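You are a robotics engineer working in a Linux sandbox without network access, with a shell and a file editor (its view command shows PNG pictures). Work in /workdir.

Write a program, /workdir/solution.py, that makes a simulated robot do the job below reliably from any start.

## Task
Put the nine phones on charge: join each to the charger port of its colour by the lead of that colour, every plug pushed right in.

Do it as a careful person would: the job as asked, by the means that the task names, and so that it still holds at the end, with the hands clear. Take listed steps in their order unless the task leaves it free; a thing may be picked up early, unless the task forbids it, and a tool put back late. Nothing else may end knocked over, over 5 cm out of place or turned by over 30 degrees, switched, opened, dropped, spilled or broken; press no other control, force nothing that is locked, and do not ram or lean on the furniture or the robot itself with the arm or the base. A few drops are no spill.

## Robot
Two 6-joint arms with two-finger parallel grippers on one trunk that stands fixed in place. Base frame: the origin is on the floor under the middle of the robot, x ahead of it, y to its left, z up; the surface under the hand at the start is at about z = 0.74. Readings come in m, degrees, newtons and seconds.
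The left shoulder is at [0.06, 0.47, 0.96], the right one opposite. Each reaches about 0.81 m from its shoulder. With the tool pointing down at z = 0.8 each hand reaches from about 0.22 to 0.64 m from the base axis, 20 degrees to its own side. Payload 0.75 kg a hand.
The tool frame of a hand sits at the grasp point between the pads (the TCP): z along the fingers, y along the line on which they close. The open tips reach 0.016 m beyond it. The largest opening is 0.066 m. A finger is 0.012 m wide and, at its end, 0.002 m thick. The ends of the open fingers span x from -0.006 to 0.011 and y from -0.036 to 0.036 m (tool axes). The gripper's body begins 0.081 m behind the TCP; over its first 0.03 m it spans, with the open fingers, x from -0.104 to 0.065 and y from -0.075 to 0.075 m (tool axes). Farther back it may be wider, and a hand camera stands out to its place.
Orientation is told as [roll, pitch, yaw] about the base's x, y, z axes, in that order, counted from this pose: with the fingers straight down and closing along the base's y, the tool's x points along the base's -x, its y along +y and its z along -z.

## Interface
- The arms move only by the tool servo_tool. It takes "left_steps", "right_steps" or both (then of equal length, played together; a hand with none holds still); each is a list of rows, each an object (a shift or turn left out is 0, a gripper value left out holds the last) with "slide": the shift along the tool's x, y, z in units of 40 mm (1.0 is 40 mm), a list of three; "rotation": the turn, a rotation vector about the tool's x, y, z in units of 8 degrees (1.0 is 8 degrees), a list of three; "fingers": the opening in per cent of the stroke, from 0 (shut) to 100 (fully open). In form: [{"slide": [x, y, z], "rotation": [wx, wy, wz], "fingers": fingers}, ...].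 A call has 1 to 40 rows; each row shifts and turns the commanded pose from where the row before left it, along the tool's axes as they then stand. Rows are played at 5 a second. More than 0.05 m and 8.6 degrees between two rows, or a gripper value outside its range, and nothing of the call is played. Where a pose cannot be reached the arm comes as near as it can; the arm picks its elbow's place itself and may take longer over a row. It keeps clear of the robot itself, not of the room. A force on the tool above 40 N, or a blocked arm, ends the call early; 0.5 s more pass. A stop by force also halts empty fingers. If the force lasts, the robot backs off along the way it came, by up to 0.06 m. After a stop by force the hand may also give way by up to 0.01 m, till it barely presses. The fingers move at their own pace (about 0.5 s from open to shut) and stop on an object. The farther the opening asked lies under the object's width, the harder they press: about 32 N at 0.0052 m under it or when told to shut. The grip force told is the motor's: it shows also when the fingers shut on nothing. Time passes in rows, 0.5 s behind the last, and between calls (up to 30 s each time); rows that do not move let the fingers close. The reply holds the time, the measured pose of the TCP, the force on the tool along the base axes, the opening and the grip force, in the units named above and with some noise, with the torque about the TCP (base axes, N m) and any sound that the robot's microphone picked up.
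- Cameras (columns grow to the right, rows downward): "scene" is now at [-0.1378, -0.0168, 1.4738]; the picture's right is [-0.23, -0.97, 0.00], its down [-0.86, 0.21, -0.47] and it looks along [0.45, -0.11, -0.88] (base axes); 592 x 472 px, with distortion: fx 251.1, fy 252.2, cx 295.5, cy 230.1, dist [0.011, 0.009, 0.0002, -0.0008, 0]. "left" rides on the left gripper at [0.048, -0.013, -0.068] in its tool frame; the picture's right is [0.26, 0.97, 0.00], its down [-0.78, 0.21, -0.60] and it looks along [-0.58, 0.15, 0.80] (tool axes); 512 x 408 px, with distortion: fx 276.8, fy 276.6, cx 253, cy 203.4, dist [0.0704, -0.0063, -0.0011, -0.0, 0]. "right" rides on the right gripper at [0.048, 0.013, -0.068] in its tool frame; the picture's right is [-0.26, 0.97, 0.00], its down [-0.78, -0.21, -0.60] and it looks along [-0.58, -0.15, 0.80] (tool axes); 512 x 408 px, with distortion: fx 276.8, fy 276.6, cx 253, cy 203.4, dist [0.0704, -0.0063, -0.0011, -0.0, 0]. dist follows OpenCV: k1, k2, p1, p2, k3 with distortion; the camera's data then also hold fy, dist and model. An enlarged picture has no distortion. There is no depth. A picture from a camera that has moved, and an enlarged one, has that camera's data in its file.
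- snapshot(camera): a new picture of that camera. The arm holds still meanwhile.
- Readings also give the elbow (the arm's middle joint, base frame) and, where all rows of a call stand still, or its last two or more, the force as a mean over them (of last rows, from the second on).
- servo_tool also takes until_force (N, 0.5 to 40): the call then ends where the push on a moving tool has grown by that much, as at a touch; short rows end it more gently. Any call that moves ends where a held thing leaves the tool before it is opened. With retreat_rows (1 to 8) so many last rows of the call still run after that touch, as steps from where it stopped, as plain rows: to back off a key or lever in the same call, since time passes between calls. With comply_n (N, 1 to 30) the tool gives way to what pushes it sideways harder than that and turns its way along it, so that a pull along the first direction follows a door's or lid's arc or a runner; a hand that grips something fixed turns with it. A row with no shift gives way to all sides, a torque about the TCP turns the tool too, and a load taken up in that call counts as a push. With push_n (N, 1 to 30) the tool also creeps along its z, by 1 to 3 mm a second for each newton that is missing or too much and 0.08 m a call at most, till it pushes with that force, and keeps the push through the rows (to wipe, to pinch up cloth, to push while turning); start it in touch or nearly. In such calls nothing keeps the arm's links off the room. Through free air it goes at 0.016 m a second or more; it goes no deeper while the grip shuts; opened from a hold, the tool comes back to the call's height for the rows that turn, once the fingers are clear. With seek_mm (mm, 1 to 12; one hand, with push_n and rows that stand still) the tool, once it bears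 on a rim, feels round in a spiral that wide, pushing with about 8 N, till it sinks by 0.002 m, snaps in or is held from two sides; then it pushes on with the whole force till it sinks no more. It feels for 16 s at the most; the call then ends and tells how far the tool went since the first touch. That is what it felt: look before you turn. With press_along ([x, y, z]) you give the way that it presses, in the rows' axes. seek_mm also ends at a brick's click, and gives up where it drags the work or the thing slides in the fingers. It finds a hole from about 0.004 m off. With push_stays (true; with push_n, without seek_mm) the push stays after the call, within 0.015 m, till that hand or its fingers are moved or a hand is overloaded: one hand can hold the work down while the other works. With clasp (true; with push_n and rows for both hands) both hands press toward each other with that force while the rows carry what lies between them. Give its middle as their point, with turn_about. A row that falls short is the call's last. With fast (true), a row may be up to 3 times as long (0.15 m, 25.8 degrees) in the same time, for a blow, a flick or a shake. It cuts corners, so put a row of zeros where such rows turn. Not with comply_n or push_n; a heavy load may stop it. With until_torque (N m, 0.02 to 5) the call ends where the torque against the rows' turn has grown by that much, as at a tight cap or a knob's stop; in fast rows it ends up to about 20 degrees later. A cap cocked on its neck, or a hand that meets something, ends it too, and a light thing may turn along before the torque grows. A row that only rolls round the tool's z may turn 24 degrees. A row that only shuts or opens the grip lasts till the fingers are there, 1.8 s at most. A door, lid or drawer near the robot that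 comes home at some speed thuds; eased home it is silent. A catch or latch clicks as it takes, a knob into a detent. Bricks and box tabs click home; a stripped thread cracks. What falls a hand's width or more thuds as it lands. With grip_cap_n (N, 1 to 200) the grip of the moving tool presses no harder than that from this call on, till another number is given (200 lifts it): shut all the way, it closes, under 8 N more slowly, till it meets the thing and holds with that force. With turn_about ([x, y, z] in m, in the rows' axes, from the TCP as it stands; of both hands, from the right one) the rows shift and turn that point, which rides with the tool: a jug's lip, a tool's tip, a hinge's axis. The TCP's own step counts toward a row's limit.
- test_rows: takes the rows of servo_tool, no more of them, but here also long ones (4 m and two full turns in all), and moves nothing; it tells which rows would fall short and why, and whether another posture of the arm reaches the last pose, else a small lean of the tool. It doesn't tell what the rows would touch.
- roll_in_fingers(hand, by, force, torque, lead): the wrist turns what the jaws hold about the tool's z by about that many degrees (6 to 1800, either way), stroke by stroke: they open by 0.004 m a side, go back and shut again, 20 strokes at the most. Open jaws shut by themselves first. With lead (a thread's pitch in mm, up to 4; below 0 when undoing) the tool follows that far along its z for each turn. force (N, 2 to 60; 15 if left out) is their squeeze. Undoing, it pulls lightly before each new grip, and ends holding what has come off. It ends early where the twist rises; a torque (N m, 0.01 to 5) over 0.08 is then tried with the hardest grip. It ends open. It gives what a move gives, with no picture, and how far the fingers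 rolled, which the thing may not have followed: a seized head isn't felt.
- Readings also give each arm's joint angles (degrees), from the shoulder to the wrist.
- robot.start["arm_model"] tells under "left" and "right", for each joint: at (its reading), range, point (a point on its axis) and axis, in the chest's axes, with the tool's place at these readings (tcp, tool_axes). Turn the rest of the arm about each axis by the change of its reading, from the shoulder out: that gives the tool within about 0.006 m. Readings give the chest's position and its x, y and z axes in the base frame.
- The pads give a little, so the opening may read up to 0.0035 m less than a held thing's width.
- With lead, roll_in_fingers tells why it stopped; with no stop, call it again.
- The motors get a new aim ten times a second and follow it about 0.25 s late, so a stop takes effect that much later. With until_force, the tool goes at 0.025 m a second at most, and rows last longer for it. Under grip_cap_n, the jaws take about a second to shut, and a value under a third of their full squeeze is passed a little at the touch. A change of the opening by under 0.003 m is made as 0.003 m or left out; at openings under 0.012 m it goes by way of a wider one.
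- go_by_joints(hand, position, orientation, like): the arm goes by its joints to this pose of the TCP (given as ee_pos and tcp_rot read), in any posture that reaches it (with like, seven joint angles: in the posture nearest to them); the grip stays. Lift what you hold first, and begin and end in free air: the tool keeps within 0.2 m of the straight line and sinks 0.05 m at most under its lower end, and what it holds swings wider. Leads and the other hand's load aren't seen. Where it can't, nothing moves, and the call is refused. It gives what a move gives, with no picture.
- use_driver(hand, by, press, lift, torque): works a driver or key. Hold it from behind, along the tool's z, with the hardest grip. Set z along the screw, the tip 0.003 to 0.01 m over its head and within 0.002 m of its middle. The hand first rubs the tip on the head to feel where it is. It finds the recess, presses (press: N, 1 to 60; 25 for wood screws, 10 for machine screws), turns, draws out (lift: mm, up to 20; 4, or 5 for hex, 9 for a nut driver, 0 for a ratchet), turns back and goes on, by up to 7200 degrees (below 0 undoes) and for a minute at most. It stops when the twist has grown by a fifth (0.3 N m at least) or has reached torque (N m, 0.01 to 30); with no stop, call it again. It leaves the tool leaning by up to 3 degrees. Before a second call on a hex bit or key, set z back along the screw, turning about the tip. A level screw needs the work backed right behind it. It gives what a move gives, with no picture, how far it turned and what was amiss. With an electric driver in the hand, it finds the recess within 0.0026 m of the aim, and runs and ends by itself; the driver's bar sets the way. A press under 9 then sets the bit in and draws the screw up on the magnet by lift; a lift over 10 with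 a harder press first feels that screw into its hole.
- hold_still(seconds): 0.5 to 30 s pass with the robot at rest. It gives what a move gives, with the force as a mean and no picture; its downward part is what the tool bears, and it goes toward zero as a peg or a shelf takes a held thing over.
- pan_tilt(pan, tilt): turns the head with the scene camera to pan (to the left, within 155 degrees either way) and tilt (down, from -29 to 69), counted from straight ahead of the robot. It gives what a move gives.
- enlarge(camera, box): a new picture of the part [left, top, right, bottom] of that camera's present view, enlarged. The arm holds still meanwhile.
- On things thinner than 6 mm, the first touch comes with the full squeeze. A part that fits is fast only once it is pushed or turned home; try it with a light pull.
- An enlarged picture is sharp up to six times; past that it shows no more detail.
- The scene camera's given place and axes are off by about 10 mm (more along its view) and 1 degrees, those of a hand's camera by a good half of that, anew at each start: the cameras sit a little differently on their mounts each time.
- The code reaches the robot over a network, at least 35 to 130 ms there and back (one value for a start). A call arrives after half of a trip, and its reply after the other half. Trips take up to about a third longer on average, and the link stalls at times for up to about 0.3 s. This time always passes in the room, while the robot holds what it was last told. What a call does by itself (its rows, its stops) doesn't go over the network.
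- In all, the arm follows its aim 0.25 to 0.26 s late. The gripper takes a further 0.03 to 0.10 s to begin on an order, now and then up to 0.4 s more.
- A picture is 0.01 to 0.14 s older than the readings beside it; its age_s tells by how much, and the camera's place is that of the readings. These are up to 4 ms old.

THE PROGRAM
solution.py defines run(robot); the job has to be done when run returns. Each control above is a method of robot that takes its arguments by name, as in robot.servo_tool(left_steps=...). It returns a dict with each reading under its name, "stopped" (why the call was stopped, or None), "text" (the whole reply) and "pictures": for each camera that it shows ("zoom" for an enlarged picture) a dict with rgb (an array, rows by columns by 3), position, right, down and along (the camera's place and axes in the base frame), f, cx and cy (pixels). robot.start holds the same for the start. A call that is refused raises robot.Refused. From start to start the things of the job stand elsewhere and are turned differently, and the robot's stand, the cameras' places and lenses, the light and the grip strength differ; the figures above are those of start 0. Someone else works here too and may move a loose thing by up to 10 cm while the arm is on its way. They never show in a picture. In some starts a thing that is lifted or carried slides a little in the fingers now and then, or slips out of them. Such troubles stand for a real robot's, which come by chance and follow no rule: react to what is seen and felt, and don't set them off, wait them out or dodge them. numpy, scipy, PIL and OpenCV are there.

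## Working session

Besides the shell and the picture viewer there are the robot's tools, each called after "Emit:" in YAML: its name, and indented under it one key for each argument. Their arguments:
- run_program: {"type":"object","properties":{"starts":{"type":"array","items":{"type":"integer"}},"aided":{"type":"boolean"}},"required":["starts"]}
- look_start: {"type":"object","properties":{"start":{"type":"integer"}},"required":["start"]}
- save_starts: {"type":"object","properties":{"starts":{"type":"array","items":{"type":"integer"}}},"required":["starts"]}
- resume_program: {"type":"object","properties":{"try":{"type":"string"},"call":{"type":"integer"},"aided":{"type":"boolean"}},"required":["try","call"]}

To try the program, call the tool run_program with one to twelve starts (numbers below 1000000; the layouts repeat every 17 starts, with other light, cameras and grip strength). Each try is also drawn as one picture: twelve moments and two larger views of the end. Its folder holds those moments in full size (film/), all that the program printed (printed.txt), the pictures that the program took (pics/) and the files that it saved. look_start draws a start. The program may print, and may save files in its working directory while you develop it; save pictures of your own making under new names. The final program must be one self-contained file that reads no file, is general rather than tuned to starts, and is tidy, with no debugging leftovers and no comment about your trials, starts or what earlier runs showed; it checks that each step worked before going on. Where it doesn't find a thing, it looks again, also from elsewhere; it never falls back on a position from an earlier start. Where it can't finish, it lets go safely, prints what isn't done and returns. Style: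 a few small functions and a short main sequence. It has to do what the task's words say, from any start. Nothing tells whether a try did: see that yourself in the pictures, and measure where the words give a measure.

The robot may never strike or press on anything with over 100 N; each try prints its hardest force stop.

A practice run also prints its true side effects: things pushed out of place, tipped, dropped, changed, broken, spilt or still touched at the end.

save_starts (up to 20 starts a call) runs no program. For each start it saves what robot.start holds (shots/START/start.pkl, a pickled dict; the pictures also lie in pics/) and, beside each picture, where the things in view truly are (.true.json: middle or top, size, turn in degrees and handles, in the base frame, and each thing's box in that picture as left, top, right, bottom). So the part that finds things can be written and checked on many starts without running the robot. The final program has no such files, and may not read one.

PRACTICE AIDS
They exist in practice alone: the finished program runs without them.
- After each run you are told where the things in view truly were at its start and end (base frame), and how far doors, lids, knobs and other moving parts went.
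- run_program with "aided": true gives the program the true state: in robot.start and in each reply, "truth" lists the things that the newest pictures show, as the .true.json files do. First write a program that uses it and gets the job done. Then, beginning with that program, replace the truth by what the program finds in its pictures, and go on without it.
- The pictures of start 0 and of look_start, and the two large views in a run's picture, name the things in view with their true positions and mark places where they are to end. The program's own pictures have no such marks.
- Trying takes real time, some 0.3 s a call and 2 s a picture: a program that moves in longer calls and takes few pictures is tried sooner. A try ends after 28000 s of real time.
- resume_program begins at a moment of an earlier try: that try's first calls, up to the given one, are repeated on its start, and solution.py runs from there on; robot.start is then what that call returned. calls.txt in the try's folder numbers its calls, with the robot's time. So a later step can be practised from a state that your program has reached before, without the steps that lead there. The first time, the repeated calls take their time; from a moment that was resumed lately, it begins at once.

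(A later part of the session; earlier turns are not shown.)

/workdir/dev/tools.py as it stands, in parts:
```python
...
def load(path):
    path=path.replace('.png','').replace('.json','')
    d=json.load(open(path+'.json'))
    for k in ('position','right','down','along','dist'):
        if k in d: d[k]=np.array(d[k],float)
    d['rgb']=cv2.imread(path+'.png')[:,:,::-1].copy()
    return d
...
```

```bash
cd /workdir; cat src/e_hand.py src/f_work.py
```

```text
# ---------------------------------------------------------------- an arm with its camera

# Views of the ports: how far to the hand's side, heading, lean, how far back and how high.
VIEWS = [(0.06, 0, 30, 0.1, 0.08), (0.14, 0, 35, 0.07, 0.05), (0.13, 25, 25, 0.09, 0.08), (0.06, -30, 30, 0.08, 0.07),
         (0.12, 0, 12, 0.07, 0.12)]


class SeeingArm(Arm):
    """An arm that looks through its hand's camera and learns where the station is."""

    def __init__(self, robot, side):
        super().__init__(robot, side)
        shot = robot.start["pictures"][side]
        self.camera = Camera(robot, side, shot)
        self.seat = self.mount = inv(self.pose) @ camera_pose(shot)
        self.station = None

    def look(self, points):
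        picture = self.camera.enlarge(self.pose @ self.seat, points)
        self.refine(picture.pose @ inv(self.mount))
        picture.place(self.pose @ self.seat)
        picture.fingers = [finger_cover(self.pose, self.width, side) for side in (-self.sign, self.sign)]
        note('cam', pose=picture.pose, grey=self.camera.grey, tool=self.pose, fingers=picture.fingers, width=self.width, q=self.q, side=self.side) #DBG
        return picture

    def find_fingers(self, station):
        """Learn the camera's grey from the mat and its true seat from the fingertips."""
        mat = apply(station, grid(np.arange(-0.1, 0.2, 0.01), self.sign * np.arange(0.26, 0.42, 0.01), -PORT_HEIGHT))
        self.camera.balance(self.look(mat.reshape(-1, 3)), mat)
        best = 0.4
        for opening in (0.04, 0.025, 0.05, 0.032):
            self.fingers(opening)
            picture = self.look(apply(self.pose, box_around(6 * MM * Z, [0.012, opening / 2 + 0.012, 0.012])))
            seen, share = fit_fingers(picture, self.pose, self.width)
            say(self.side, 'fingers', round(share, 2), difference(self.pose, seen) * U) #DBG
            if share > best - 0.1:
                self.seat, best = inv(seen) @ picture.pose, max(best, share)
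                if share > 0.8 and norm(difference(self.pose, seen)[:3]) < 2 * MM:
                    return

    def sight_ports(self, picture, reach):
        """Each port that the picture shows: its place in the station, and where the camera sees it."""
        found = []
        for colour, kind in PLUGS:
            port = self.station @ port_place(colour, kind)
            middle = find_port(picture, colour, kind, port, reach) if picture.border(picture.project(port[:3, 3])) > 0 else None
            for far in (0, 0.08, -0.08, 0.16, -0.16) if middle is not None else ():
                port[:3, 3] = middle + far * (middle - picture.eye)
                seen, share = fit_port(picture, kind, port, port, spread_of(10, 4), picture.fingers)
                if share > 0.7:
                    found.append((port_place(colour, kind)[:3, 3], apply(picture.into_camera, seen[:3, 3])))
                    break
        return np.array(found).reshape(-1, 2, 3)

    def adjust(self, sightings, expected):
        """Choose the joints' offsets and the station's pose that explain the sightings; returns the misses in mm."""
        spread = np.r_[rad([0.7, 0.7, 0.7, 3.5, 2, 3]), 0.03, 0.03, rad(1.2)]

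        def misses(values):
            self.chain.offsets, (x, y, turn) = (values * spread)[:6], (values * spread)[6:]
            self.station = expected @ frame((x, y, 0), turn * Z)
            points = [(apply(inv(self.chain.forward(q)[0] @ self.seat) @ self.station, found[:, 0]), found[:, 1])
                      for q, found in sightings]
            return np.vstack([point * seen[:, 2:] / point[:, 2:] - seen for point, seen in points])[:, :2].ravel() / MM

        values = np.zeros(9)
        for tolerance in (10, 3, 0.6):
            def costs(values):
                miss = misses(values) / tolerance
                return np.r_[miss / (1 + miss ** 2) ** 0.4, values]
            values = least_squares(costs, values, max_nfev=15).x
        return norm(misses(values).reshape(-1, 2), axis=1)

    def calibrate(self, guess):
        """Look at the ports from several sides, to learn where they are and how the joints differ from their readings."""
        sightings, expected, good = [], guess, 0
        for aside, heading, lean, back, height in VIEWS * 2:
            y = self.sign * max(self.sign * guess[1, 3] + aside, aside - 0.04)
            target = np.array([(guess if self.station is None else self.station)[0, 3], y, TABLE + 0.05])
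            goal = frame(target, self.sign * rad(heading) * Z) @ hand_pose((-back, 0, height), lean)
            if self.chain.margin(self.chain.solve(goal)) < 2:
                continue
            self.move(goal, opening=STROKE)
            if not good:
                _, seen = find_station([self.look(box_around(guess[:3, 3], 0.25))], guess[:2, 3] - (0.08, 0.3), guess[:2, 3] + (0.08, 0.3))
                self.station = expected = frame(seen[:3, 3], heading_of(guess) * Z)
                target[0] = expected[0, 3]
            target[1] = np.clip(y, *self.station[1, 3] + np.array([-0.125, 0.125]))
            picture = self.look(box_around(target + 0.02 * X, [0.02, 0.07, 0.045]))
            found = self.sight_ports(picture, 0.02)
            if len(found) >= 3:
                sightings.append((self.q, found))
                misses = self.adjust(sightings, expected)
                good = np.sum(misses < 1)
                say(self.side, 'view', heading, len(found), good, np.median(misses), np.degrees(self.chain.offsets), self.station[:3, 3] * 1e3, np.degrees(heading_of(self.station))) #DBG
            if len(sightings) >= 4 and good >= 16:
                return
        if good < 6:
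            raise Trouble("the %s hand does not see the ports" % self.side)


# ---------------------------------------------------------------- handling plugs

CARRY, TRANSIT = TABLE + 0.3, TABLE + 0.18   # heights of the tool with a hanging lead, and without
LEANS = (-20, -10, 0, 10, 20, 25, 30, 35, 40, 45, 50)
FORCES = (5, 10, 14, 18, 22, 26, 30)


def grip_pose(kind, lean):
    """The tool in the frame of a plug that lies flat: fingertips on the table, just behind the nose."""
    tool = hand_pose((0, 0, 0), lean)
    tips = apply(tool, FINGER[1:3])
    return shifted(tool, (-4.5 * MM - tips[:, 0].max(), 0, -kind.height / 2 - tips[:, 2].min()))


def common(a, b):
    """The choices that two tables of costs share, with their costs added."""
    return {choice: a[choice] + b[choice] for choice in a if choice in b}


def cheapest(costs):
    if not costs:
        raise Trouble("no grip fits")
    return min(costs, key=costs.get)


class Hand(SeeingArm):
    """Takes up plugs, lays them down and pushes them in. Places are given in the station's frame."""

    def __init__(self, robot, side):
        super().__init__(robot, side)
        self.held = self.kind = self.home = None   # the plug in the tool's frame, its kind, and where it may be laid down
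        self.obstacles = STATION
        self.rest = hand_pose((0.36, 0.46 * self.sign, 1.06), 15)

    def table_grips(self, kind, place):
        """How awkward each possible grip is on a plug that lies here."""
        costs = {}
        for lean in LEANS:
            tool = place @ grip_pose(kind, lean)
            room = min(clearance(apply(tool, GRIPPER), self.obstacles), clearance(apply(self.station @ tool, GRIPPER), FOOT))
            if room > 2 * MM:
                costs[self, lean] = abs(lean - 28) / 20 + max(0, 1 - room / 0.012) + self.strain(self.station @ tool)
        return {grip: cost for grip, cost in costs.items() if cost < np.inf}

    def port_grips(self, colour, kind):
        port = self.station @ port_place(colour, kind)
        costs = {(self, lean): abs(lean - 30) / 10 + self.strain(*[port @ frame(x * X) @ grip_pose(kind, lean) for x in (0.004, -0.035)])
                 for lean in LEANS if lean >= 10}
        return {grip: cost for grip, cost in costs.items() if cost < np.inf}

    def travel(self, goal, opening=STROKE):
        """With empty fingers: over everything on the table to the goal."""
        here, over = self.pose, []
        if norm((goal - here)[:2, 3]) > 0.09:
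            over = [self.at_height(pose, TRANSIT) for pose in (here, goal) if pose[2, 3] < TRANSIT - 0.02]
        self.move(*over, goal, step=0.048, opening=opening)

    def park(self):
        if norm((self.rest - self.pose)[:3, 3]) > 0.04:
            self.travel(self.rest, None)

    def spot(self, colour, kind, guess):
        """The pose of a plug that lies near the guess."""
        middle = apply(guess, kind.middle)
        for reach in (0.06, 0.13):
            picture = self.look(box_around(middle, [reach, reach, 0]))
            view = TopView([picture], middle[:2] - reach - 0.01, middle[:2] + reach + 0.01, middle[2])
            blobs = find_plugs(view, colour, ~view.shadow(station_bodies(self.station)))
            for blob in sorted(blobs, key=lambda blob: blob[LARGE][0] + blob[SMALL][0] - 3 * blob[kind][0]):
                score, pose = blob[kind]
                if score > 0.45:
                    picture = self.look(apply(pose, kind.box * 1.2))
                    fitted, share = fit_plug(picture, colour, kind, pose, pose, spread_of(10, (5, 5, 10)))
                    say('   spot', round(score, 2), round(share, 2), difference(pose, fitted) * U, (fitted - guess)[:3, 3] * 1e3) #DBG
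                    if share > 0.55:
                        return fitted
        raise Trouble("%s is not where it was" % plug_name(colour, kind))

    def pick(self, colour, kind, place, wanted):
        """Take up a plug that lies near this place, with one of the wanted grips."""
        plug = self.station @ place
        _, lean = cheapest(common(self.table_grips(kind, place), wanted) or self.table_grips(kind, place) or {(self, 20): 0})
        for _ in range(2):
            guess = level(plug)
            self.travel(self.eased(shifted(guess @ frame(-0.03 * X) @ grip_pose(kind, lean), 0.07 * Z)))
            plug = self.spot(colour, kind, guess)
            _, lean = cheapest(common(self.table_grips(kind, inv(self.station) @ plug), wanted))
            if norm((plug - guess)[:3, 3]) < 0.04:
                break
        grip = grip_pose(kind, lean)
        say('  pick', self.side, lean, (inv(self.station) @ plug)[:3, 3] * 1e3, np.degrees(turn_of(inv(self.station) @ plug))) #DBG
        self.move(self.eased(shifted(plug @ grip, 0.04 * Z)), shifted(plug @ grip, 0.012 * Z), step=0.02, opening=kind.width + 0.012)
        closer, share = fit_plug(self.look(apply(plug, kind.box * 1.1)), colour, kind, plug, plug, spread_of(3, 2))
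        say('   near', round(share, 2), difference(plug, closer) * U) #DBG
        if share < 0.4:
            raise Trouble("%s has moved" % plug_name(colour, kind))
        self.nudge(shifted(closer @ grip, 5 * MM * Z))
        for _ in range(3):
            if norm((closer @ grip - self.pose)[:3, 3]) > 1.5 * MM:
                self.nudge(closer @ grip, free=False)
        say('   at grip', difference(closer @ grip, self.pose) * U) #DBG
        if norm((closer @ grip - self.pose)[:3, 3]) > 4.5 * MM:
            raise Trouble("something is in the way beside %s" % plug_name(colour, kind))
        self.fingers(0)
        self.kind, self.held = kind, inv(grip) @ frame(difference(inv(grip), inv(self.pose) @ closer)[:3] * [1, 0, 1])
        self.home = lying(kind, *(inv(self.station) @ closer)[:2, 3])
        self.check_grip(colour)

    def holds(self):
        return self.kind is not None and abs(self.width + 1.2 * MM - self.kind.width) < 1.5 * MM

    def check_grip(self, colour):
        if not self.holds():
            say('   width', self.width) #DBG
            raise Trouble("%s is not in the fingers" % plug_name(colour, self.kind))

    def carry(self, place, height=0.02):
        """Lift the whole lead, take it round the front of the station and let it fold behind its plug, this high over the place."""
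        goal = self.station @ place @ inv(self.held)
        top = shifted(goal, (0.04, 0, 0.19))
        path = [self.pose, top]
        if abs((top - self.pose)[1, 3]) > 0.15:
            lane = self.station[0, 3]
            path[1:1] = [shifted(end, (lane - end[0, 3]) * X) for end in path if end[0, 3] > lane + 0.05]
        self.move(self.at_height(self.pose, TABLE + 0.12), *[self.at_height(pose, CARRY) for pose in path], self.eased(top))
        self.home = place
        self.move(*[self.eased(between(top, goal, share * (1 - height / 0.19))) for share in (0.5, 1)], step=0.02)

    def set_down(self, place):
        goal = self.station @ place @ inv(self.held)
        self.move(shifted(goal, 8 * MM * Z), step=0.02)
        self.nudge(shifted(goal, MM * Z), free=False)
        self.let_go()

    def let_go(self):
        self.fingers(min(self.width + 0.011, STROKE))
        self.held = self.kind = None
        self.move(self.eased(shifted(self.pose, (-0.005, 0, 0.04))), step=0.02)

    def withdraw(self):
        """Lay down what is still held, and clear the table."""
        if self.holds():
            goal = self.station @ self.home @ inv(self.held)
            try:
                if norm((goal - self.pose)[:2, 3]) > 0.16:
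                    self.carry(self.home)
                else:
                    self.move(self.at_height(goal, max(self.pose[2, 3], goal[2, 3] + 0.015)), step=0.02)
                self.set_down(self.home)
            except Trouble:
                self.let_go()
        elif self.kind is not None:
            self.let_go()
        self.park()

    def nose_at(self, port):
        """Where the tip of the held plug is, in the port's frame."""
        return apply(inv(port) @ self.pose @ self.held, self.kind.nose * X)

    def pose_for(self, port, tip):
        return port @ frame(np.array(tip) - self.kind.nose * X) @ inv(self.held)

    def measure_grip(self, colour):
        """Measure how the plug sits in the fingers; returns how far it had slid."""
        expected, best = self.pose @ self.held, (None, 0)
        picture = self.look(apply(expected, self.kind.box))
        for x, z, pitch in ((0, 0, 0), (0, -3, 0), (0, 3, 0), (0, 0, 15), (0, 0, -15), (-4, 0, 0), (4, 0, 0), (0, -3, -25), (0, -3, 25)):
            begin = expected @ frame(self.kind.middle + (x * MM, 0, z * MM), rad(pitch) * Y) @ frame(-self.kind.middle)
            fit = fit_plug(picture, colour, self.kind, begin, begin, spread_of((4, 0.5, 4), (1, 10, 1)), held=True)
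            best = max(best, fit, key=lambda fit: fit[1])
            if best[1] > 0.8:
                break
        say('   held', round(best[1], 2), difference(expected, best[0] if best[1] else expected) * U, self.width) #DBG
        toe, heel = apply(inv(best[0] if best[1] else expected) @ self.pose, FINGER[1:3])
        if best[1] < 0.45 or toe[0] > -MM or heel[2] > MM:
            raise Trouble("%s sits badly in the fingers" % plug_name(colour, self.kind))
        self.held = inv(self.pose) @ best[0]
        return norm(difference(expected, best[0]) * [1, 1, 1, 0.02, 0.02, 0.02])

    def sight_port(self, colour, port, reach):
        """The port's pose as the camera sees it past the held plug, or None; only its bearing is to be trusted."""
        kind, plug, begin = self.kind, self.pose @ self.held, port.copy()
        picture = self.look(apply(port, box_around(0, [0, 0.01 + reach, 0.006 + reach])))
        middle = find_port(picture, colour, kind, port, reach) if reach else None
        if middle is not None:
            begin[:3, 3] = middle
        covers = picture.fingers + [apply(plug, kind.body), apply(plug, kind.metal)]
        spread = spread_of((3, 5, 5), (1.5, 0.4, 0.4)) if reach > 3 * MM else spread_of((0.3, 1, 1), 0.3)
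        seen, share = fit_port(picture, kind, begin, begin, spread, covers)
        say('   port', middle is not None, round(share, 2), difference(port, seen) * U, 'nose', self.nose_at(seen) * 1e3) #DBG
        return (seen, picture.eye) if share > 0.55 else None

    def view_port(self, colour, port, views):
        """Hold the plug's tip at each of these places before the port, till the port shows."""
        for view in views:
            pose = self.pose_for(port, np.array(view) * MM)
            if self.chain.margin(self.chain.solve(pose)) < 1:
                continue
            self.move(pose, step=0.02)
            self.check_grip(colour)
            if abs(view[1]) > 20:
                self.measure_grip(colour)
            sighting = self.sight_port(colour, port, 0.01)
            if sighting:
                return [sighting]
        return []

    def line_up(self, colour):
        """Measure the held plug and its port from the side, then the port again from the front."""
        port = self.station @ port_place(colour, self.kind)
        side = self.view_port(colour, port, [(-22, 38, 0), (-40, 38, 5), (-25, -36, 8)])
        front = self.view_port(colour, port, [(-22, -self.sign * aside, -below) for aside, below in ((5, 3), (7, 8), (2, 10))])
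        if not side + front:
            raise Trouble("the port for %s is not in view" % plug_name(colour, self.kind))
        found = (side + front)[0][0].copy()
        found[:3, 3] = crossing([(eye, seen[:3, 3]) for seen, eye in side + front], port[:3, 3])
        say('   crossed', difference(port, found) * U, [difference(found, seen)[:3] * 1e3 for seen, _ in side + front]) #DBG
        return found

    def close_in(self, colour, port, offset):
        """Feed the plug's tip into the port's mouth, looking again on the way."""
        for gap in (15, 10, 6, 3, 0.5, -1.5):
            self.nudge(self.pose_for(port, np.array([-gap, *offset]) * MM), free=gap > 0)
            sighting = gap in (10, 3) and self.sight_port(colour, port, 0.002 * (gap == 10))
            if sighting:
                seen, eye = apply(inv(port), [sighting[0][:3, 3], sighting[1]])
                port = port @ frame(seen - (seen - eye) * seen[0] / (seen - eye)[0])
            say('     gap', gap, self.nose_at(port) * 1e3) #DBG
        return port

    def press(self, port):
        """Push harder step by step; tells whether the plug snapped home."""
        self.heard = ""
        for force in FORCES:
            depth = self.nose_at(port)[0]
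            if "snap" in self.heard or (force > 14 and depth < self.kind.entered):
                break
            self.push(self.pose_for(port, min(depth + 2 * MM, 11 * MM) * X), port[:3, 0], force)
            say('   press', force, self.nose_at(port) * 1e3, self.reply[self.side + '_contact_force'], self.heard) #DBG
        self.relax()
        say('   relaxed', self.nose_at(port) * 1e3, self.heard) #DBG
        return "snap" in self.heard

    def sees_seated(self, colour, kind, port):
        plug, share = fit_plug(self.look(apply(port, kind.box * 1.2)), colour, kind, port, port, spread_of(3, 4))
        say('   seated', round(share, 2), difference(port, plug) * U) #DBG
        return share > 0.4 and difference(port, plug)[0] > -3 * MM

    def insert(self, colour):
        """Push the held plug right into its port, and let go."""
        kind = self.kind
        for offset in ((0, 0), (0, 0), (0, 1), (0, -1)):
            port = self.close_in(colour, self.line_up(colour), offset)
            self.station[:3, 3] += (port - self.station @ port_place(colour, kind))[:3, 3] * 0.7
            if self.press(port):
                home = self.pose @ self.held
                self.let_go()
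                if not self.sees_seated(colour, kind, home):
                    say('NOT SEEN SEATED') #DBG
                return
            say('MISSED') #DBG
            self.nudge(shifted(self.pose, -0.008 * port[:3, 0]), free=False)
            self.move(shifted(self.pose, -0.01 * port[:3, 0]), step=0.01)
        raise Trouble("%s does not go in" % plug_name(colour, kind))
```

```bash
cd /workdir; cat src/g_scene.py src/h_job.py src/dbg.py; cat dev/e13.py dev/ed.py dev/sv.py
```

```text
# ---------------------------------------------------------------- the view from the head

class Scene:
    """The table as the head's camera shows it, in the station's frame."""

    def __init__(self, robot):
        robot.pan_tilt(pan=0, tilt=50)
        shot = robot.snapshot(camera="scene")["pictures"]["scene"]
        self.camera, self.pose = Camera(robot, "scene", shot), camera_pose(shot)
        self.station = frame((0.48, 0, TABLE + PORT_HEIGHT))
        self.camera.balance(self.tile(0), grid(np.arange(0.3, 0.42, 0.005), np.arange(-0.2, 0.2, 0.005), TABLE))
        share, self.station = find_station(self.tiles(), (0.3, -0.5), (0.7, 0.5))
        if share < 0.4:
            raise Trouble("the charger is not in view")

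    def tile(self, y):
        return self.camera.enlarge(self.pose, apply(self.station, box_around([0.02, y, -PORT_HEIGHT], [0.3, 0.21, 0])))

    def tiles(self):
        return [self.tile(y) for y in (0.41, 0, -0.41)]

    def survey(self, seated):
        pictures = self.tiles()
        for picture in pictures:
            picture.place(inv(self.station) @ picture.pose)
        self.view = TopView(pictures, (-0.28, -0.62), (0.32, 0.62), 0.004 - PORT_HEIGHT)
        self.open = ~self.view.shadow(station_bodies(np.eye(4)) + [apply(port_place(*plug), plug[1].body) for plug in seated])
        self.leads = np.full(self.open.shape, -1)
        for colour in range(9):
            mask = (self.view.labels == colour) & self.open & (self.view.points[..., 0] > -0.22)
            self.leads[cv2.morphologyEx(mask.astype(np.uint8), cv2.MORPH_OPEN, np.ones((2, 2), np.uint8)) > 0] = colour
        note('survey', rgb=cv2.imencode('.jpg', np.clip(self.view.rgb[::-1, ::-1, ::-1] * 110, 0, 255).astype('u1'))[1]) #DBG

    def plugs(self, colour, kinds):
        """Where the loose plugs of that colour lie, as {kind: pose}."""
        blobs = find_plugs(self.view, colour, self.open) + [None]
        options = [{kind: blob[kind] for kind, blob in ((LARGE, a), (SMALL, b)) if blob and kind in kinds and blob[kind][0] > 0.55}
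                   for a in blobs for b in blobs if a is None or a is not b]
        best = max(options, key=lambda option: sum(score for score, _ in option.values()))
        return {kind: frame((0, 0, kind.height / 2 - 0.004)) @ pose for kind, (_, pose) in best.items()}

    def patch(self, low, high):
        """The colours of the leads' pixels in a rectangle."""
        (top, left), (bottom, right) = self.view.index([[*low, 0], [*high, 0]]).clip(0).astype(int)
        patch = self.leads[top:bottom, left:right]
        return patch[patch >= 0]

    def lying_in(self, low, high):
        """The colours of the leads that reach into a rectangle."""
        return [colour for colour, count in enumerate(np.bincount(self.patch(low, high), minlength=9)) if count > 60]

    def crowding(self, colour, x, y):
        """How much the other leads are in the way of this one, if its small plug is laid here."""
        within, beside = ((self.patch((x - 0.15 - gap, y - 0.018 - gap), (x + 0.012 + gap, y + 0.06 + gap)) != colour).sum()
                          for gap in (0, 0.02))
        return min(within / 40, 6) + min(beside / 200, 2)

    def hemmed(self, colour, kind, plug):
        """How much other leads lie where the fingers would come down beside this plug."""
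        sides = grid(np.arange(-0.018, 0, MM), np.outer((1, -1), kind.width / 2 + np.arange(7) * MM).ravel(), 0)
        index = self.view.index(apply(plug, sides)).round().astype(int).clip(0, np.array(self.leads.shape) - 1)
        found = self.leads[index[..., 0], index[..., 1]]
        return min(((found >= 0) & (found != colour)).sum() / 8, 5)


# ---------------------------------------------------------------- the job

# A joined lead bulges to the right, so the work goes from right to left. The small plug goes first,
# which leaves the large one lying on the free side.
FRONT = 0.25   # half the width of the strip before the charger, which the joined leads need
# Where a lead's small plug may be laid down: before the charger, or on either side of the station.
SPOTS = [(x * MM, y * MM) for x in range(-90, 241, 30) for y in range(-540, 496, 15) if x < -40 or not -330 < y < 285]


def in_front(y):
    return -FRONT - 0.09 < y < FRONT + 0.03


def before_port(colour, kind):
    """Where a plug waits on the table for its port."""
    return lying(kind, -0.04, port_place(colour, kind)[1, 3] + SPAN * (kind is LARGE))


class Job:
    def __init__(self, robot):
        self.left, self.right = self.hands = [Hand(robot, side) for side in ("left", "right")]
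        self.seated, self.known, self.snags = set(), {}, {}
        for hand in self.hands:
            hand.park()
            hand.anchor(hand.goal)
        self.scene = Scene(robot)

    def calibrate(self, hand):
        self.clear_hands()
        hand.find_fingers(self.scene.station)
        hand.calibrate(self.scene.station)

    def clear_hands(self, working=None):
        for hand in self.hands:
            if hand is not working:
                hand.park()

    def survey(self):
        self.clear_hands()
        self.scene.survey(self.seated)

    def loose(self, colour):
        return [kind for kind in (SMALL, LARGE) if (colour, kind) not in self.seated]

    def note_seated(self, plugs):
        self.seated = plugs
        boxes = [port_place(*plug)[:3, 3] + np.array([[-32, -8, -21], [0, 8, 4]]) * MM for plug in plugs]
        self.left.obstacles = self.right.obstacles = np.array([*STATION, *boxes])

    def locate(self, colour):
        """Where the loose plugs of a lead lie."""
        self.survey()
        plugs = self.scene.plugs(colour, self.loose(colour))
        say('locate', NAMES[colour], {k.name: (p[:2, 3] * 1e3, round(np.degrees(heading_of(p)))) for k, p in plugs.items()}) #DBG
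        if not plugs:
            raise Trouble("the %s lead is not in view" % NAMES[colour])
        return plugs

    def table_grips(self, kind, place):
        return {**self.left.table_grips(kind, place), **self.right.table_grips(kind, place)}

    def port_grips(self, colour, kind):
        return {**self.left.port_grips(colour, kind), **self.right.port_grips(colour, kind)}

    def spot_grips(self, x, y):
        key = round(x / MM), round(y / MM)
            self.known[key] = {grip: cost for grip, cost in self.table_grips(SMALL, lying(SMALL, x, y)).items()
                               if grip[0].strain(grip[0].station @ lying(SMALL, x, y) @ grip_pose(SMALL, grip[1])) < 1}

    def handles(self, colour, plugs):
        """For each plug of a lead, what each grip on it costs."""
        return {kind: {grip: cost + self.scene.hemmed(colour, kind, plug) + 3 * self.snags.get((colour, kind), 0)
                       for grip, cost in self.table_grips(kind, plug).items()} for kind, plug in plugs.items()}

    def pick(self, colour, kind, place, grips, wanted):
        hand, _ = cheapest(common(grips, wanted))
        self.clear_hands(hand)
        self.snags[colour, kind] = self.snags.get((colour, kind), 0) + 1
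        hand.pick(colour, kind, place, wanted)
        self.snags[colour, kind] = 0
        return hand

    def takers(self, colour):
        """The hands that can bring a lead to its port; the left one can always pass it on."""
        return {hand for hand, _ in self.port_grips(colour, SMALL)} | {self.left}

    def way_on(self, x, y, wanted, takers, parking):
        """What it costs to go on from a lead whose small plug lies here."""
        grips = self.spot_grips(x, y)
        if not any(hand in takers for hand, _ in grips):
            return 30
        return min(common(grips, wanted).values(), default=4 if parking else 12) + 12 * (parking and in_front(y))

    def plan_relay(self, colour, plugs, parking):
        """The plug by which to take a lead, and where to lay it."""
        handles, wanted = self.handles(colour, plugs), self.port_grips(colour, SMALL)
        takers = self.takers(colour) if parking else {hand for hand, _ in wanted}
        taken = max([port_place(*plug)[1, 3] + 0.04 for plug in self.seated], default=-1)
        best = np.inf, None
        for least, x, y in sorted((self.scene.crowding(colour, x, y) + abs(x + 0.06) * 2 + abs(y) * 2, x, y) for x, y in SPOTS):
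            if least > best[0]:
                break
            if not (in_front(y) and y < taken):
                for kind, grips in handles.items():
                    ways = common(grips, self.spot_grips(x, y + SPAN * (kind is LARGE)))
                    if ways:
                        cost = least + min(ways.values()) + self.way_on(x, y, wanted, takers, parking)
                        best = min(best, (cost, kind, x, y + SPAN * (kind is LARGE)), key=lambda option: option[0])
        if best[1] is None:
            raise Trouble("no hand can take the %s lead" % NAMES[colour])
        say('relay', NAMES[colour], parking, round(best[0], 1), best[1].name, np.round(best[2:], 3)) #DBG
        return best[1:]

    def relay(self, colour, plugs, parking):
        """Lay a lead somewhere better."""
        kind, x, y = self.plan_relay(colour, plugs, parking)
        hand = self.pick(colour, kind, plugs[kind], self.handles(colour, plugs)[kind], self.spot_grips(x, y))
        hand.carry(lying(kind, x, y))
        hand.check_grip(colour)
        hand.set_down(lying(kind, x, y))

    def in_reach(self, colour, plugs):
        takers = self.takers(colour)
        return any(hand in takers for kind, plug in plugs.items() for hand, _ in self.table_grips(kind, plug))

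    def park_lead(self, colour):
        """Lay a lead out of the way, where it needs no handing over from right to left any more."""
        for _ in range(4):
            plugs = self.locate(colour)
            if self.in_reach(colour, plugs) and colour not in self.scene.lying_in((-0.26, -FRONT), (0, FRONT - 0.03)):
                return
            self.relay(colour, plugs, True)

    def clear(self, low, high, but=None):
        """Park the loose leads that reach into this strip before the charger."""
        self.survey()
        for colour in self.scene.lying_in((-0.2, low), (0, high)):
            if colour != but and len(self.loose(colour)) == 2:
                self.park_lead(colour)

    def sort_leads(self):
        """While the middle is free, pass to the left hand the leads whose ports only it can reach."""
        middle = -self.left.station[1, 3]
        self.survey()
        for colour in range(9):
            if not self.in_reach(colour, self.scene.plugs(colour, self.loose(colour))):
                self.clear(middle - 0.05, middle + 0.09, colour)
                self.park_lead(colour)

    def fetch_lead(self, colour):
        """Take a loose lead by its small plug and bring it before its ports."""
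        home, wanted = before_port(colour, SMALL), self.port_grips(colour, SMALL)
        self.clear(home[1, 3] - 0.02, home[1, 3] + 0.085, colour)
        for _ in range(4):
            plugs = self.locate(colour)
            grips = self.handles(colour, plugs).get(SMALL, {})
            if min(common(grips, wanted).values(), default=np.inf) < 7:
                hand = self.pick(colour, SMALL, plugs[SMALL], grips, wanted)
                hand.carry(home, port_place(colour, SMALL)[2, 3] + PORT_HEIGHT)
                return hand
            self.relay(colour, plugs, False)
        raise Trouble("the %s lead cannot be brought to its port" % NAMES[colour])

    def fetch_end(self, colour, kind, look):
        """Take the loose plug of a lead whose other end is in, and raise it to its port's height."""
        home, wanted = before_port(colour, kind), self.port_grips(colour, kind)
        place = self.locate(colour)[kind] if look else home
        grips = self.table_grips(kind, place)
        if not common(grips, wanted):
            hand = self.pick(colour, kind, place, grips, self.table_grips(kind, home))
            hand.move(hand.eased(shifted(hand.pose, 0.04 * Z)), shifted(hand.station @ home @ inv(hand.held), 0.04 * Z), step=0.02)
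            hand.set_down(home)
            place, grips = home, self.table_grips(kind, home)
        hand = self.pick(colour, kind, place, grips, wanted)
        hand.home = home
        hand.move(hand.eased(shifted(hand.pose, (-0.005, 0, port_place(colour, kind)[2, 3] + PORT_HEIGHT))), step=0.02)
        return hand

    def join(self, colour):
        say('=== JOIN', NAMES[colour], self.left.reply['time'], self.right.reply['time']) #DBG
        kinds = self.loose(colour)
        for kind in kinds:
            hand = self.fetch_lead(colour) if len(self.loose(colour)) == 2 else self.fetch_end(colour, kind, look=len(kinds) == 1)
            hand.insert(colour)
            self.note_seated(self.seated | {(colour, kind)})

    def attempt(self, step, *arguments, tries=5):
        """Do a step; after trouble, clear the hands away and begin it again."""
        for _ in range(tries):
            try:
                return step(*arguments)
            except Trouble as trouble:
                say('TROUBLE', trouble) #DBG
                for hand in self.hands:
                    try:
                        hand.withdraw()
                    except Trouble as trouble:
                        say('TROUBLE2', trouble) #DBG


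def run(robot):
    job = Job(robot)
    for hand in job.hands:
        job.attempt(job.calibrate, hand)
    job.attempt(job.sort_leads)
    for colour in reversed(range(9)):
        job.attempt(job.join, colour)
    job.survey()
    for colour in range(9):
        for kind in job.loose(colour):
            print("Not done: %s is not in its port." % plug_name(colour, kind))

import pickle, time as _time, traceback
np.set_printoptions(precision=2, suppress=True, linewidth=200)
LOG = []
U = np.array([1e3, 1e3, 1e3, 57.3, 57.3, 57.3])
_txt = open('log.txt', 'w')
CALLS = [0]
LIMIT = dict(troubles=8, time=1900)
class Abort(BaseException): pass
def say(*a):
    if a and a[0] == 'TROUBLE':
        LIMIT['troubles'] -= 1
        if LIMIT['troubles'] < 0: print(CALLS[0], *a, file=_txt, flush=True); raise Abort()
    print(CALLS[0], *a, file=_txt, flush=True)
def note(tag, **kw):
    LOG.append(dict(tag=tag, call=CALLS[0], **kw))
def _brief(t):
    return ' | '.join(l for l in t.split('\n') if not l.startswith(('stops so far', 'left_', 'right_', 'chest', 'head', 'time', 'left joint', 'right joint')))
class Spy:
    def __init__(s, robot):
        s._r = robot; s.start = robot.start; s.Refused = robot.Refused
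    def __getattr__(s, name):
        def call(**kw):
            r = getattr(s._r, name)(**kw); CALLS[0] += 1
            if 'pictures' in r and name in ('enlarge', 'snapshot'):
                for k, p in r['pictures'].items():
                    p['call'] = CALLS[0]
                    note('pic', cam=kw['camera'], pic={**p, 'rgb': cv2.imencode('.jpg', p['rgb'][:, :, ::-1], [1, 95, cv2.IMWRITE_JPEG_SAMPLING_FACTOR, cv2.IMWRITE_JPEG_SAMPLING_FACTOR_444])[1]})
            else:
                if r.get('time', 0) > LIMIT['time']: raise Abort()
                note('reply', name=name, r={k: v for k, v in r.items() if k not in ('pictures', 'text', 'truth')})
                if _brief(r['text']).strip(): say('  TEXT', r.get('time'), _brief(r['text']))
            return r
        return call
def _wrap(main):
    def run(robot):
        t0 = _time.time(); c0 = _time.process_time()
        try: main(Spy(robot))
        except Abort: say('ABORTED'); print('aborted')
        except Exception:
            say(traceback.format_exc()); print(traceback.format_exc()[-600:])
        finally:
            say('real', round(_time.time() - t0), 'cpu', round(_time.process_time() - c0))
            pickle.dump(dict(log=LOG, start={k: v for k, v in robot.start.items() if k != 'pictures'}), open('log.pkl', 'wb'))
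    return run

def wiggle(h, port, centre, force, radius, drag, turns=2, per=8):
    depth = h.nose_at(port)[0]
    path = []
    n = turns * per
    for k in range(1, n + 1):
        a = 2 * np.pi * k / per
        r = radius * min(1, k / (n * .7))
        tip = np.array([depth + 1.5 * MM, centre[0] + r * np.cos(a), centre[1] + r * np.sin(a)])
        tangent = port[:3, :3] @ [0, -np.sin(a), np.cos(a)]
        path.append(h.bearing(h.reach(h.pose_for(port, tip), h.q), tangent, port[:3, 0] * force + drag * tangent))
    h.goal = h.reach(h.pose_for(port, np.array([depth + 1.5 * MM, *centre])), h.q)
    h.play(path + [h.bearing(h.goal, port[:3, 0], port[:3, 0] * force)])

def trial(h, colour, port, offset, mode):
    h.move(h.pose_for(port, np.array([-22, -h.sign * 5, -3]) * MM), step=.02)
    port = h.close_in(colour, port, offset)
    c = np.array(offset) * MM
    out = [h.nose_at(port) * 1e3]
    def step(f):
        h.push(h.pose_for(port, np.array([h.nose_at(port)[0] + 2 * MM, *c])), port[:3, 0], f); out.append(h.nose_at(port) * 1e3)
    step(5); step(9)
    if mode: 
        wiggle(h, port, c, *mode); out.append(h.nose_at(port) * 1e3)
        step(9)
    step(13)
    say('TRIAL', offset, mode, 'd', np.array(out)[:, 0], 'y', np.array(out)[:, 1], 'z', np.array(out)[:, 2], h.heard); h.heard = ''
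    h.relax()
    h.nudge(shifted(h.pose, -0.008 * port[:3, 0]), free=False)
    h.move(shifted(h.pose, -0.01 * port[:3, 0]), step=0.01)

def run(robot):
    job = Job(robot); h = job.right
    job.calibrate(h); job.left.station = h.station.copy()
    job.left.table_grips = job.left.port_grips = lambda *a: {}
    colour = 8
    assert job.fetch_lead(colour) is h
    port = h.line_up(colour)
    for offset in ((0, 0), (1, 0), (-1, 0), (0, 1), (0, -1)):
        trial(h, colour, port, offset, None)
    for mode in ((5, 2.5 * MM, 2), (5, 2.5 * MM, 0)):
        port = h.line_up(colour)
        for offset in ((2, 0), (-2, 0), (0, 2), (0, -2), (2, 2)):
            trial(h, colour, port, offset, mode)
    h.insert(colour); job.note_seated({(colour, SMALL)})
    job.survey()
    job.fetch_end(colour, LARGE, False).insert(colour)
    job.survey()
def sub(path, old, new, count=1):
    path='/workdir/src/'+path
    s=open(path).read(); assert old in s, (path, old); open(path,'w').write(s.replace(old,new,count))
def cut(path, a, b, new):
    path='/workdir/src/'+path
    s=open(path).read(); i=s.index(a); j=s.index(b,i) if b else len(s); open(path,'w').write(s[:i]+new+s[j:])
"""sv.py run idx... : centre scene tiles of surveys (nearest before given calls), cropped to the station front"""
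import sys, pickle, cv2, numpy as np, glob
from tools import montage
ims=[]; opts=dict(a.split('=') for a in sys.argv[1:] if '=' in a)
for a in sys.argv[1:]:
    if '=' in a: continue
    if '_' in a:
        run=glob.glob('/workdir/runs/'+a+'*')[0]; log=pickle.load(open(run+'/log.pkl','rb'))['log']; S=[e for e in log if e['tag']=='survey']; continue
    e=min(S,key=lambda e:abs(e['call']-int(a))); im=cv2.imdecode(e['rgb'],1)
    if opts.get('full')!='1': im=im[130:540,330:910]
    im=np.clip(im*1.2,0,255).astype('u1'); cv2.putText(im,run[-7:]+' %d'%e['call'],(3,22),0,.7,(0,255,255),2); ims.append(im)
montage(ims,'/workdir/tmp/a.png',int(opts.get('cols',3)),float(opts.get('scale',1)))
```

View /workdir/tmp/a.png

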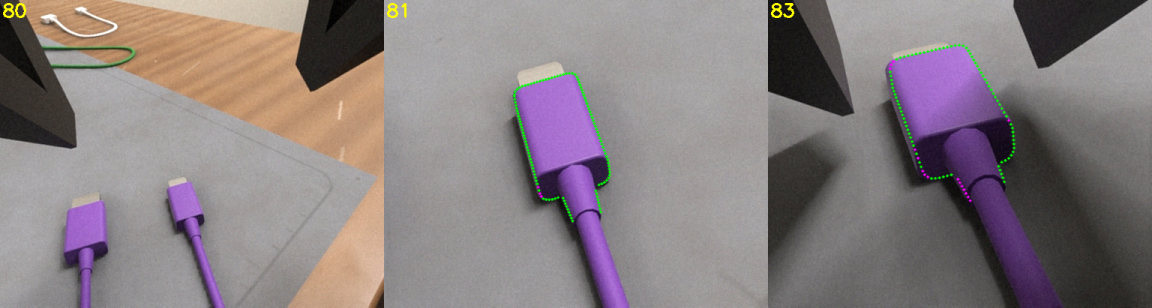

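```bash
cd /workdir; ls shots | head -30; python - <<'E'
import json,glob
f=sorted(glob.glob('/workdir/shots/0/pics/*scene*.true.json'))[0]
t=json.load(open(f)); print(type(t)); 
for x in (t if isinstance(t,list) else t.get('things',t))[:4]: print(x)
E
cat dev/tools.py | head -40; cat dev/show.py; sed -n 1,60p runs/022_start42/log.txt | cut -c1-200
```

```text
0
1
10
11
12
13
14
15
16
2
3
4
5
6
7
8
9
<class 'dict'>
{'name': 'red charging lead', 'centre': [0.26, 0.075, 0.742], 'corners': [[0.213, 0.074, 0.741], [0.225, 0.044, 0.741], [0.324, 0.077, 0.743], [0.309, 0.116, 0.744]], 'top_z': 0.744, 'box': [224, 217, 250, 246]}
{'name': 'red large plug', 'centre': [0.326, 0.123, 0.744], 'size': [0.016, 0.008, 0.039], 'yaw': -69.0, 'tilt': 90, 'foot_top_z': [0.74, 0.748], 'box': [217, 215, 225, 224]}
{'name': 'red small plug', 'centre': [0.34, 0.083, 0.743], 'size': [0.012, 0.007, 0.034], 'yaw': -69.0, 'tilt': 90, 'foot_top_z': [0.74, 0.746], 'box': [230, 210, 236, 217]}
{'name': 'blue charging lead', 'centre': [0.573, -0.361, 0.742], 'corners': [[0.527, -0.348, 0.742], [0.529, -0.381, 0.742], [0.635, -0.378, 0.743], [0.632, -0.336, 0.744]], 'top_z': 0.744, 'box': [327, 131, 346, 153]}
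import json, numpy as np, cv2
def load(path):
    path=path.replace('.png','').replace('.json','')
    d=json.load(open(path+'.json'))
    for k in ('position','right','down','along','dist'):
        if k in d: d[k]=np.array(d[k],float)
    d['rgb']=cv2.imread(path+'.png')[:,:,::-1].copy()
    return d
def ray(p,uv):
    uv=np.array(uv,float).reshape(-1,2)
    if 'dist' in p:
        K=np.array([[p['f'],0,p['cx']],[0,p['fy'],p['cy']],[0,0,1]])
        n=cv2.undistortPoints(uv[:,None],K,p['dist'])[:,0]
    else: n=(uv-[p['cx'],p['cy']])/p['f']
    return n[:,:1]*p['right']+n[:,1:]*p['down']+p['along']
def onz(p,uv,z):
    r=ray(p,uv); return p['position']+r*((z-p['position'][2])/r[:,2:])
def onx(p,uv,x):
    r=ray(p,uv); return p['position']+r*((x-p['position'][0])/r[:,:1])
def montage(paths,out,cols=3,scale=1.0,rot=False):
    ims=[]
    for q in paths:
        im=cv2.imread(q) if isinstance(q,str) else q
        if rot: im=im[::-1,::-1].copy()
        if scale!=1: im=cv2.resize(im,None,fx=scale,fy=scale,interpolation=cv2.INTER_AREA)
        if isinstance(q,str): cv2.putText(im,q.split('/')[-1][:-4],(3,12),0,0.4,(0,255,255),1)
        ims.append(im)
    H=max(i.shape[0] for i in ims); W=max(i.shape[1] for i in ims)
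    rows=(len(ims)+cols-1)//cols
    M=np.zeros((rows*H,cols*W,3),np.uint8)
    for k,im in enumerate(ims):
        M[k//cols*H:k//cols*H+im.shape[0],k%cols*W:k%cols*W+im.shape[1]]=im
    cv2.imwrite(out,M)
"""show.py run calls... : montage of logged pictures with the last fits drawn"""
import sys, pickle, cv2, numpy as np, glob
from tools import montage
run=glob.glob('/workdir/runs/'+sys.argv[1]+'*')[0]
log=pickle.load(open(run+'/log.pkl','rb'))['log']
pics={e['call']:e for e in log if e['tag']=='pic'}
opts=dict(a.split('=') for a in sys.argv[2:] if '=' in a)
calls=[]
for a in sys.argv[2:]:
    if '=' in a: continue
    if '-' in a: lo,hi=map(int,a.split('-')); calls+=[c for c in pics if lo<=c<=hi]
    else: calls.append(max(c for c in pics if c<=int(a)))
ims=[]
for c in calls:
    e=pics[c]; im=cv2.imdecode(e['pic']['rgb'],1); im=np.clip(im*float(opts.get('gain',1.2)),0,255).astype('u1')
    if opts.get('fits','1')=='1':
      for f in log:
        if f['tag']=='fit' and f['pic']==c:
            for u,v in zip(f['px'],f['found']):
                cv2.circle(im,tuple((u*16).astype(int)),20,(0,255,0) if np.linalg.norm(u-v)<1.5 else (255,0,255),-1,cv2.LINE_AA,4)
    if e['cam']!='scene': im=im[::-1,::-1].copy()
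    cv2.putText(im,str(c),(3,22),0,.8,(0,255,255),2); ims.append(im)
montage(ims,'/workdir/tmp/a.png',int(opts.get('cols',4)),float(opts.get('scale',.75)))
13 right fingers 0.88 [ 0.08  1.57 -8.87 -0.09  0.03 -0.21]
15 right fingers 0.83 [-0.48 -0.12  0.8  -0.09  0.02 -0.08]
18 right view 0 7 7 0.09726266202250644 [-0.01  0.09  0.01  1.52 -1.33  1.35] [ 477.78 -114.99  761.  ] 1.923446127529455
20 right view 0 6 13 0.15132793166658987 [ 0.39  0.21  0.34  0.27 -0.9   3.91] [ 477.7  -119.05  761.  ] 0.8110199264906063
22 right view 25 7 20 0.145142939701901 [ 0.46  0.06  0.52  0.36 -1.07  3.96] [ 476.8  -118.33  761.  ] 0.5811140293418524
24 right view -30 7 24 0.35471105882757914 [ 0.38  0.57 -0.    0.   -0.87  4.11] [ 478.57 -118.11  761.  ] 0.8159061327695296
31 locate white {'large': (array([-44.59, -66.38]), -18), 'small': (array([ -61.56, -106.07]), -18)}
31 relay white True 1.7 small [-0.09 -0.54]
34    spot 0.81 0.97 [ 0.51  0.98 -0.78 -0.49  0.71  0.31] [ 0.74  2.64 -0.78]
34   pick right 30 [ -60.78 -103.44  -18.5 ] [ -0.37   0.78 -18.51]
36    near 0.97 [-0.07 -0.15 -0.68  0.04  0.57 -0.14]
38    at grip [ 1.04 -0.11  0.06  0.19 -0.08 -0.11]
50 locate white {'large': (array([-177.62, -511.59]), 72), 'small': (array([ -83.36, -555.62]), 48)}
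53 locate purple {'large': (array([ -78.  , -352.55]), 24), 'small': (array([ -60.93, -392.96]), 24)}
56    spot 0.87 1.0 [ 2.    0.97 -1.05  0.09 -0.21  3.02] [-3.51 13.57 -1.05]
56   pick right 30 [ -64.25 -379.35  -18.77] [ 0.13 -0.19 26.2 ]
58    near 0.98 [-0.83  0.05  0.17  0.13  0.92 -0.11]
60    at grip [-0.57 -0.1  -0.31  0.12 -0.02  0.07]
66    held 0.93 [ 1.44  0.07  0.99 -0.12 -0.21 -0.12] 0.0108
67    port False 0.0 [0. 0. 0. 0. 0. 0.] nose [-18.92  40.1   -0.03]
69    held 0.83 [-0.66 -0.25 -0.2  -0.07  0.46 -0.05] 0.0108
70    port False 0.0 [0. 0. 0. 0. 0. 0.] nose [-39.69  39.48   4.55]
72    held 0.96 [-0.67 -0.19 -0.08 -0.16 -0.19  0.2 ] 0.0108
73    port True 1.0 [-0.09  0.22  0.02 -0.1  -0.03  0.02] nose [-26.42 -37.51   9.86]
75    port True 1.0 [-0.26  0.1  -0.16 -0.11 -0.03 -0.01] nose [-22.13   5.02  -3.4 ]
75    crossed [-0.31  0.15 -0.02 -0.1  -0.03  0.02] [array([0.23, 0.08, 0.04]), array([ 0.06, -0.04, -0.14])]
77      gap 15 [-14.95   0.16  -0.54]
79    port True 1.0 [ 0.03  0.17  0.3   0.   -0.02 -0.  ] nose [-10.63   0.22  -1.09]
79      gap 10 [-10.6    0.22  -1.1 ]
80      gap 6 [-5.71 -0.07 -0.17]
82    port False 1.0 [-0.    0.04 -0.16 -0.   -0.    0.  ] nose [-3.72  0.11 -0.12]
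82      gap 3 [-3.72  0.11 -0.12]
83      gap 0.5 [-0.12  0.01  0.9 ]
84      gap -1.5 [0.78 0.23 0.06]
87 TRIAL (0, 0) None d [0.78 2.19 3.19 5.33] y [ 0.23 -0.01 -0.09  0.21] z [ 0.06  0.05 -0.19  0.04] 
92      gap 15 [-14.93   0.93   0.3 ]
94    port True 1.0 [ 0.03 -0.16  0.34 -0.01 -0.02  0.  ] nose [-10.68   0.42  -1.15]
94      gap 10 [-10.65   0.42  -1.17]
95      gap 6 [-5.18  1.56  0.25]
97    port False 1.0 [-0.01 -0.12 -0.17 -0.02 -0.    0.  ] nose [-3.39  1.8   0.03]
97      gap 3 [-3.4   1.81  0.04]
98      gap 0.5 [-0.7   1.72  1.34]
99      gap -1.5 [ 1.38  1.92 -0.28]
102 TRIAL (1, 0) None d [1.38 2.58 3.58 4.51] y [1.92 1.61 1.63 1.22] z [-0.28 -0.3  -0.41  0.07] 
107      gap 15 [-14.96  -1.55  -0.21]
109    port False 1.0 [ 0.   -0.11  0.18 -0.01  0.    0.  ] nose [-10.54  -0.76   0.13]
109      gap 10 [-10.53  -0.76   0.13]
110      gap 6 [-5.62 -2.23  0.49]
112    port False 1.0 [ 0.   -0.01  0.12 -0.01  0.    0.  ] nose [-3.36 -1.41 -0.05]
112      gap 3 [-3.36 -1.41 -0.05]
113      gap 0.5 [-0.64 -0.15  0.36]
114      gap -1.5 [ 0.57 -0.22  0.52]
117 TRIAL (-1, 0) None d [0.57 2.11 2.9  4.64] y [-0.22 -0.92 -0.09  0.57] z [0.52 0.88 0.04 0.76] 
122      gap 15 [-15.31  -0.68   1.78]
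124    port False 1.0 [-0.   -0.25 -0.02  0.    0.   -0.  ] nose [-10.23  -1.32   0.52]
124      gap 10 [-10.23  -1.32   0.52]
125      gap 6 [-5.8  -0.38  0.96]
127    port False 1.0 [ 0.   -0.03  0.14 -0.01  0.    0.  ] nose [-3.74  0.23  0.35]
127      gap 3 [-3.74  0.23  0.35]
128      gap 0.5 [-0.43  0.02  0.51]
```

```bash
cd /workdir/dev; python sv.py 022_start42 1 100 900 1000 022_start35 1 900 cols=3 && echo ok; grep -n survey -c /dev/null; python - <<'E'
import pickle
for r in ('022_start42','022_start35','021_start47'):
    log=pickle.load(open('/workdir/runs/'+r+'/log.pkl','rb'))['log']; print(r,[e['call'] for e in log if e['tag']=='survey'])
E
```

```text
ok
0
022_start42 [28, 31, 50, 53, 373, 420]
022_start35 [30, 33, 54, 57, 380]
021_start47 [45, 48, 69, 88, 91, 112, 132, 135, 154, 175, 178, 181, 247, 250, 269, 310, 361, 364, 485, 521, 524, 595, 598, 666, 669, 791, 794, 860, 863, 947, 950, 1052, 1055, 1111, 1146]
```

```bash
cd /workdir/dev; python sv.py 022_start42 53 373 420 022_start35 57 380 021_start47 1146 cols=3 scale=0.9
```

```text
(no output)
```

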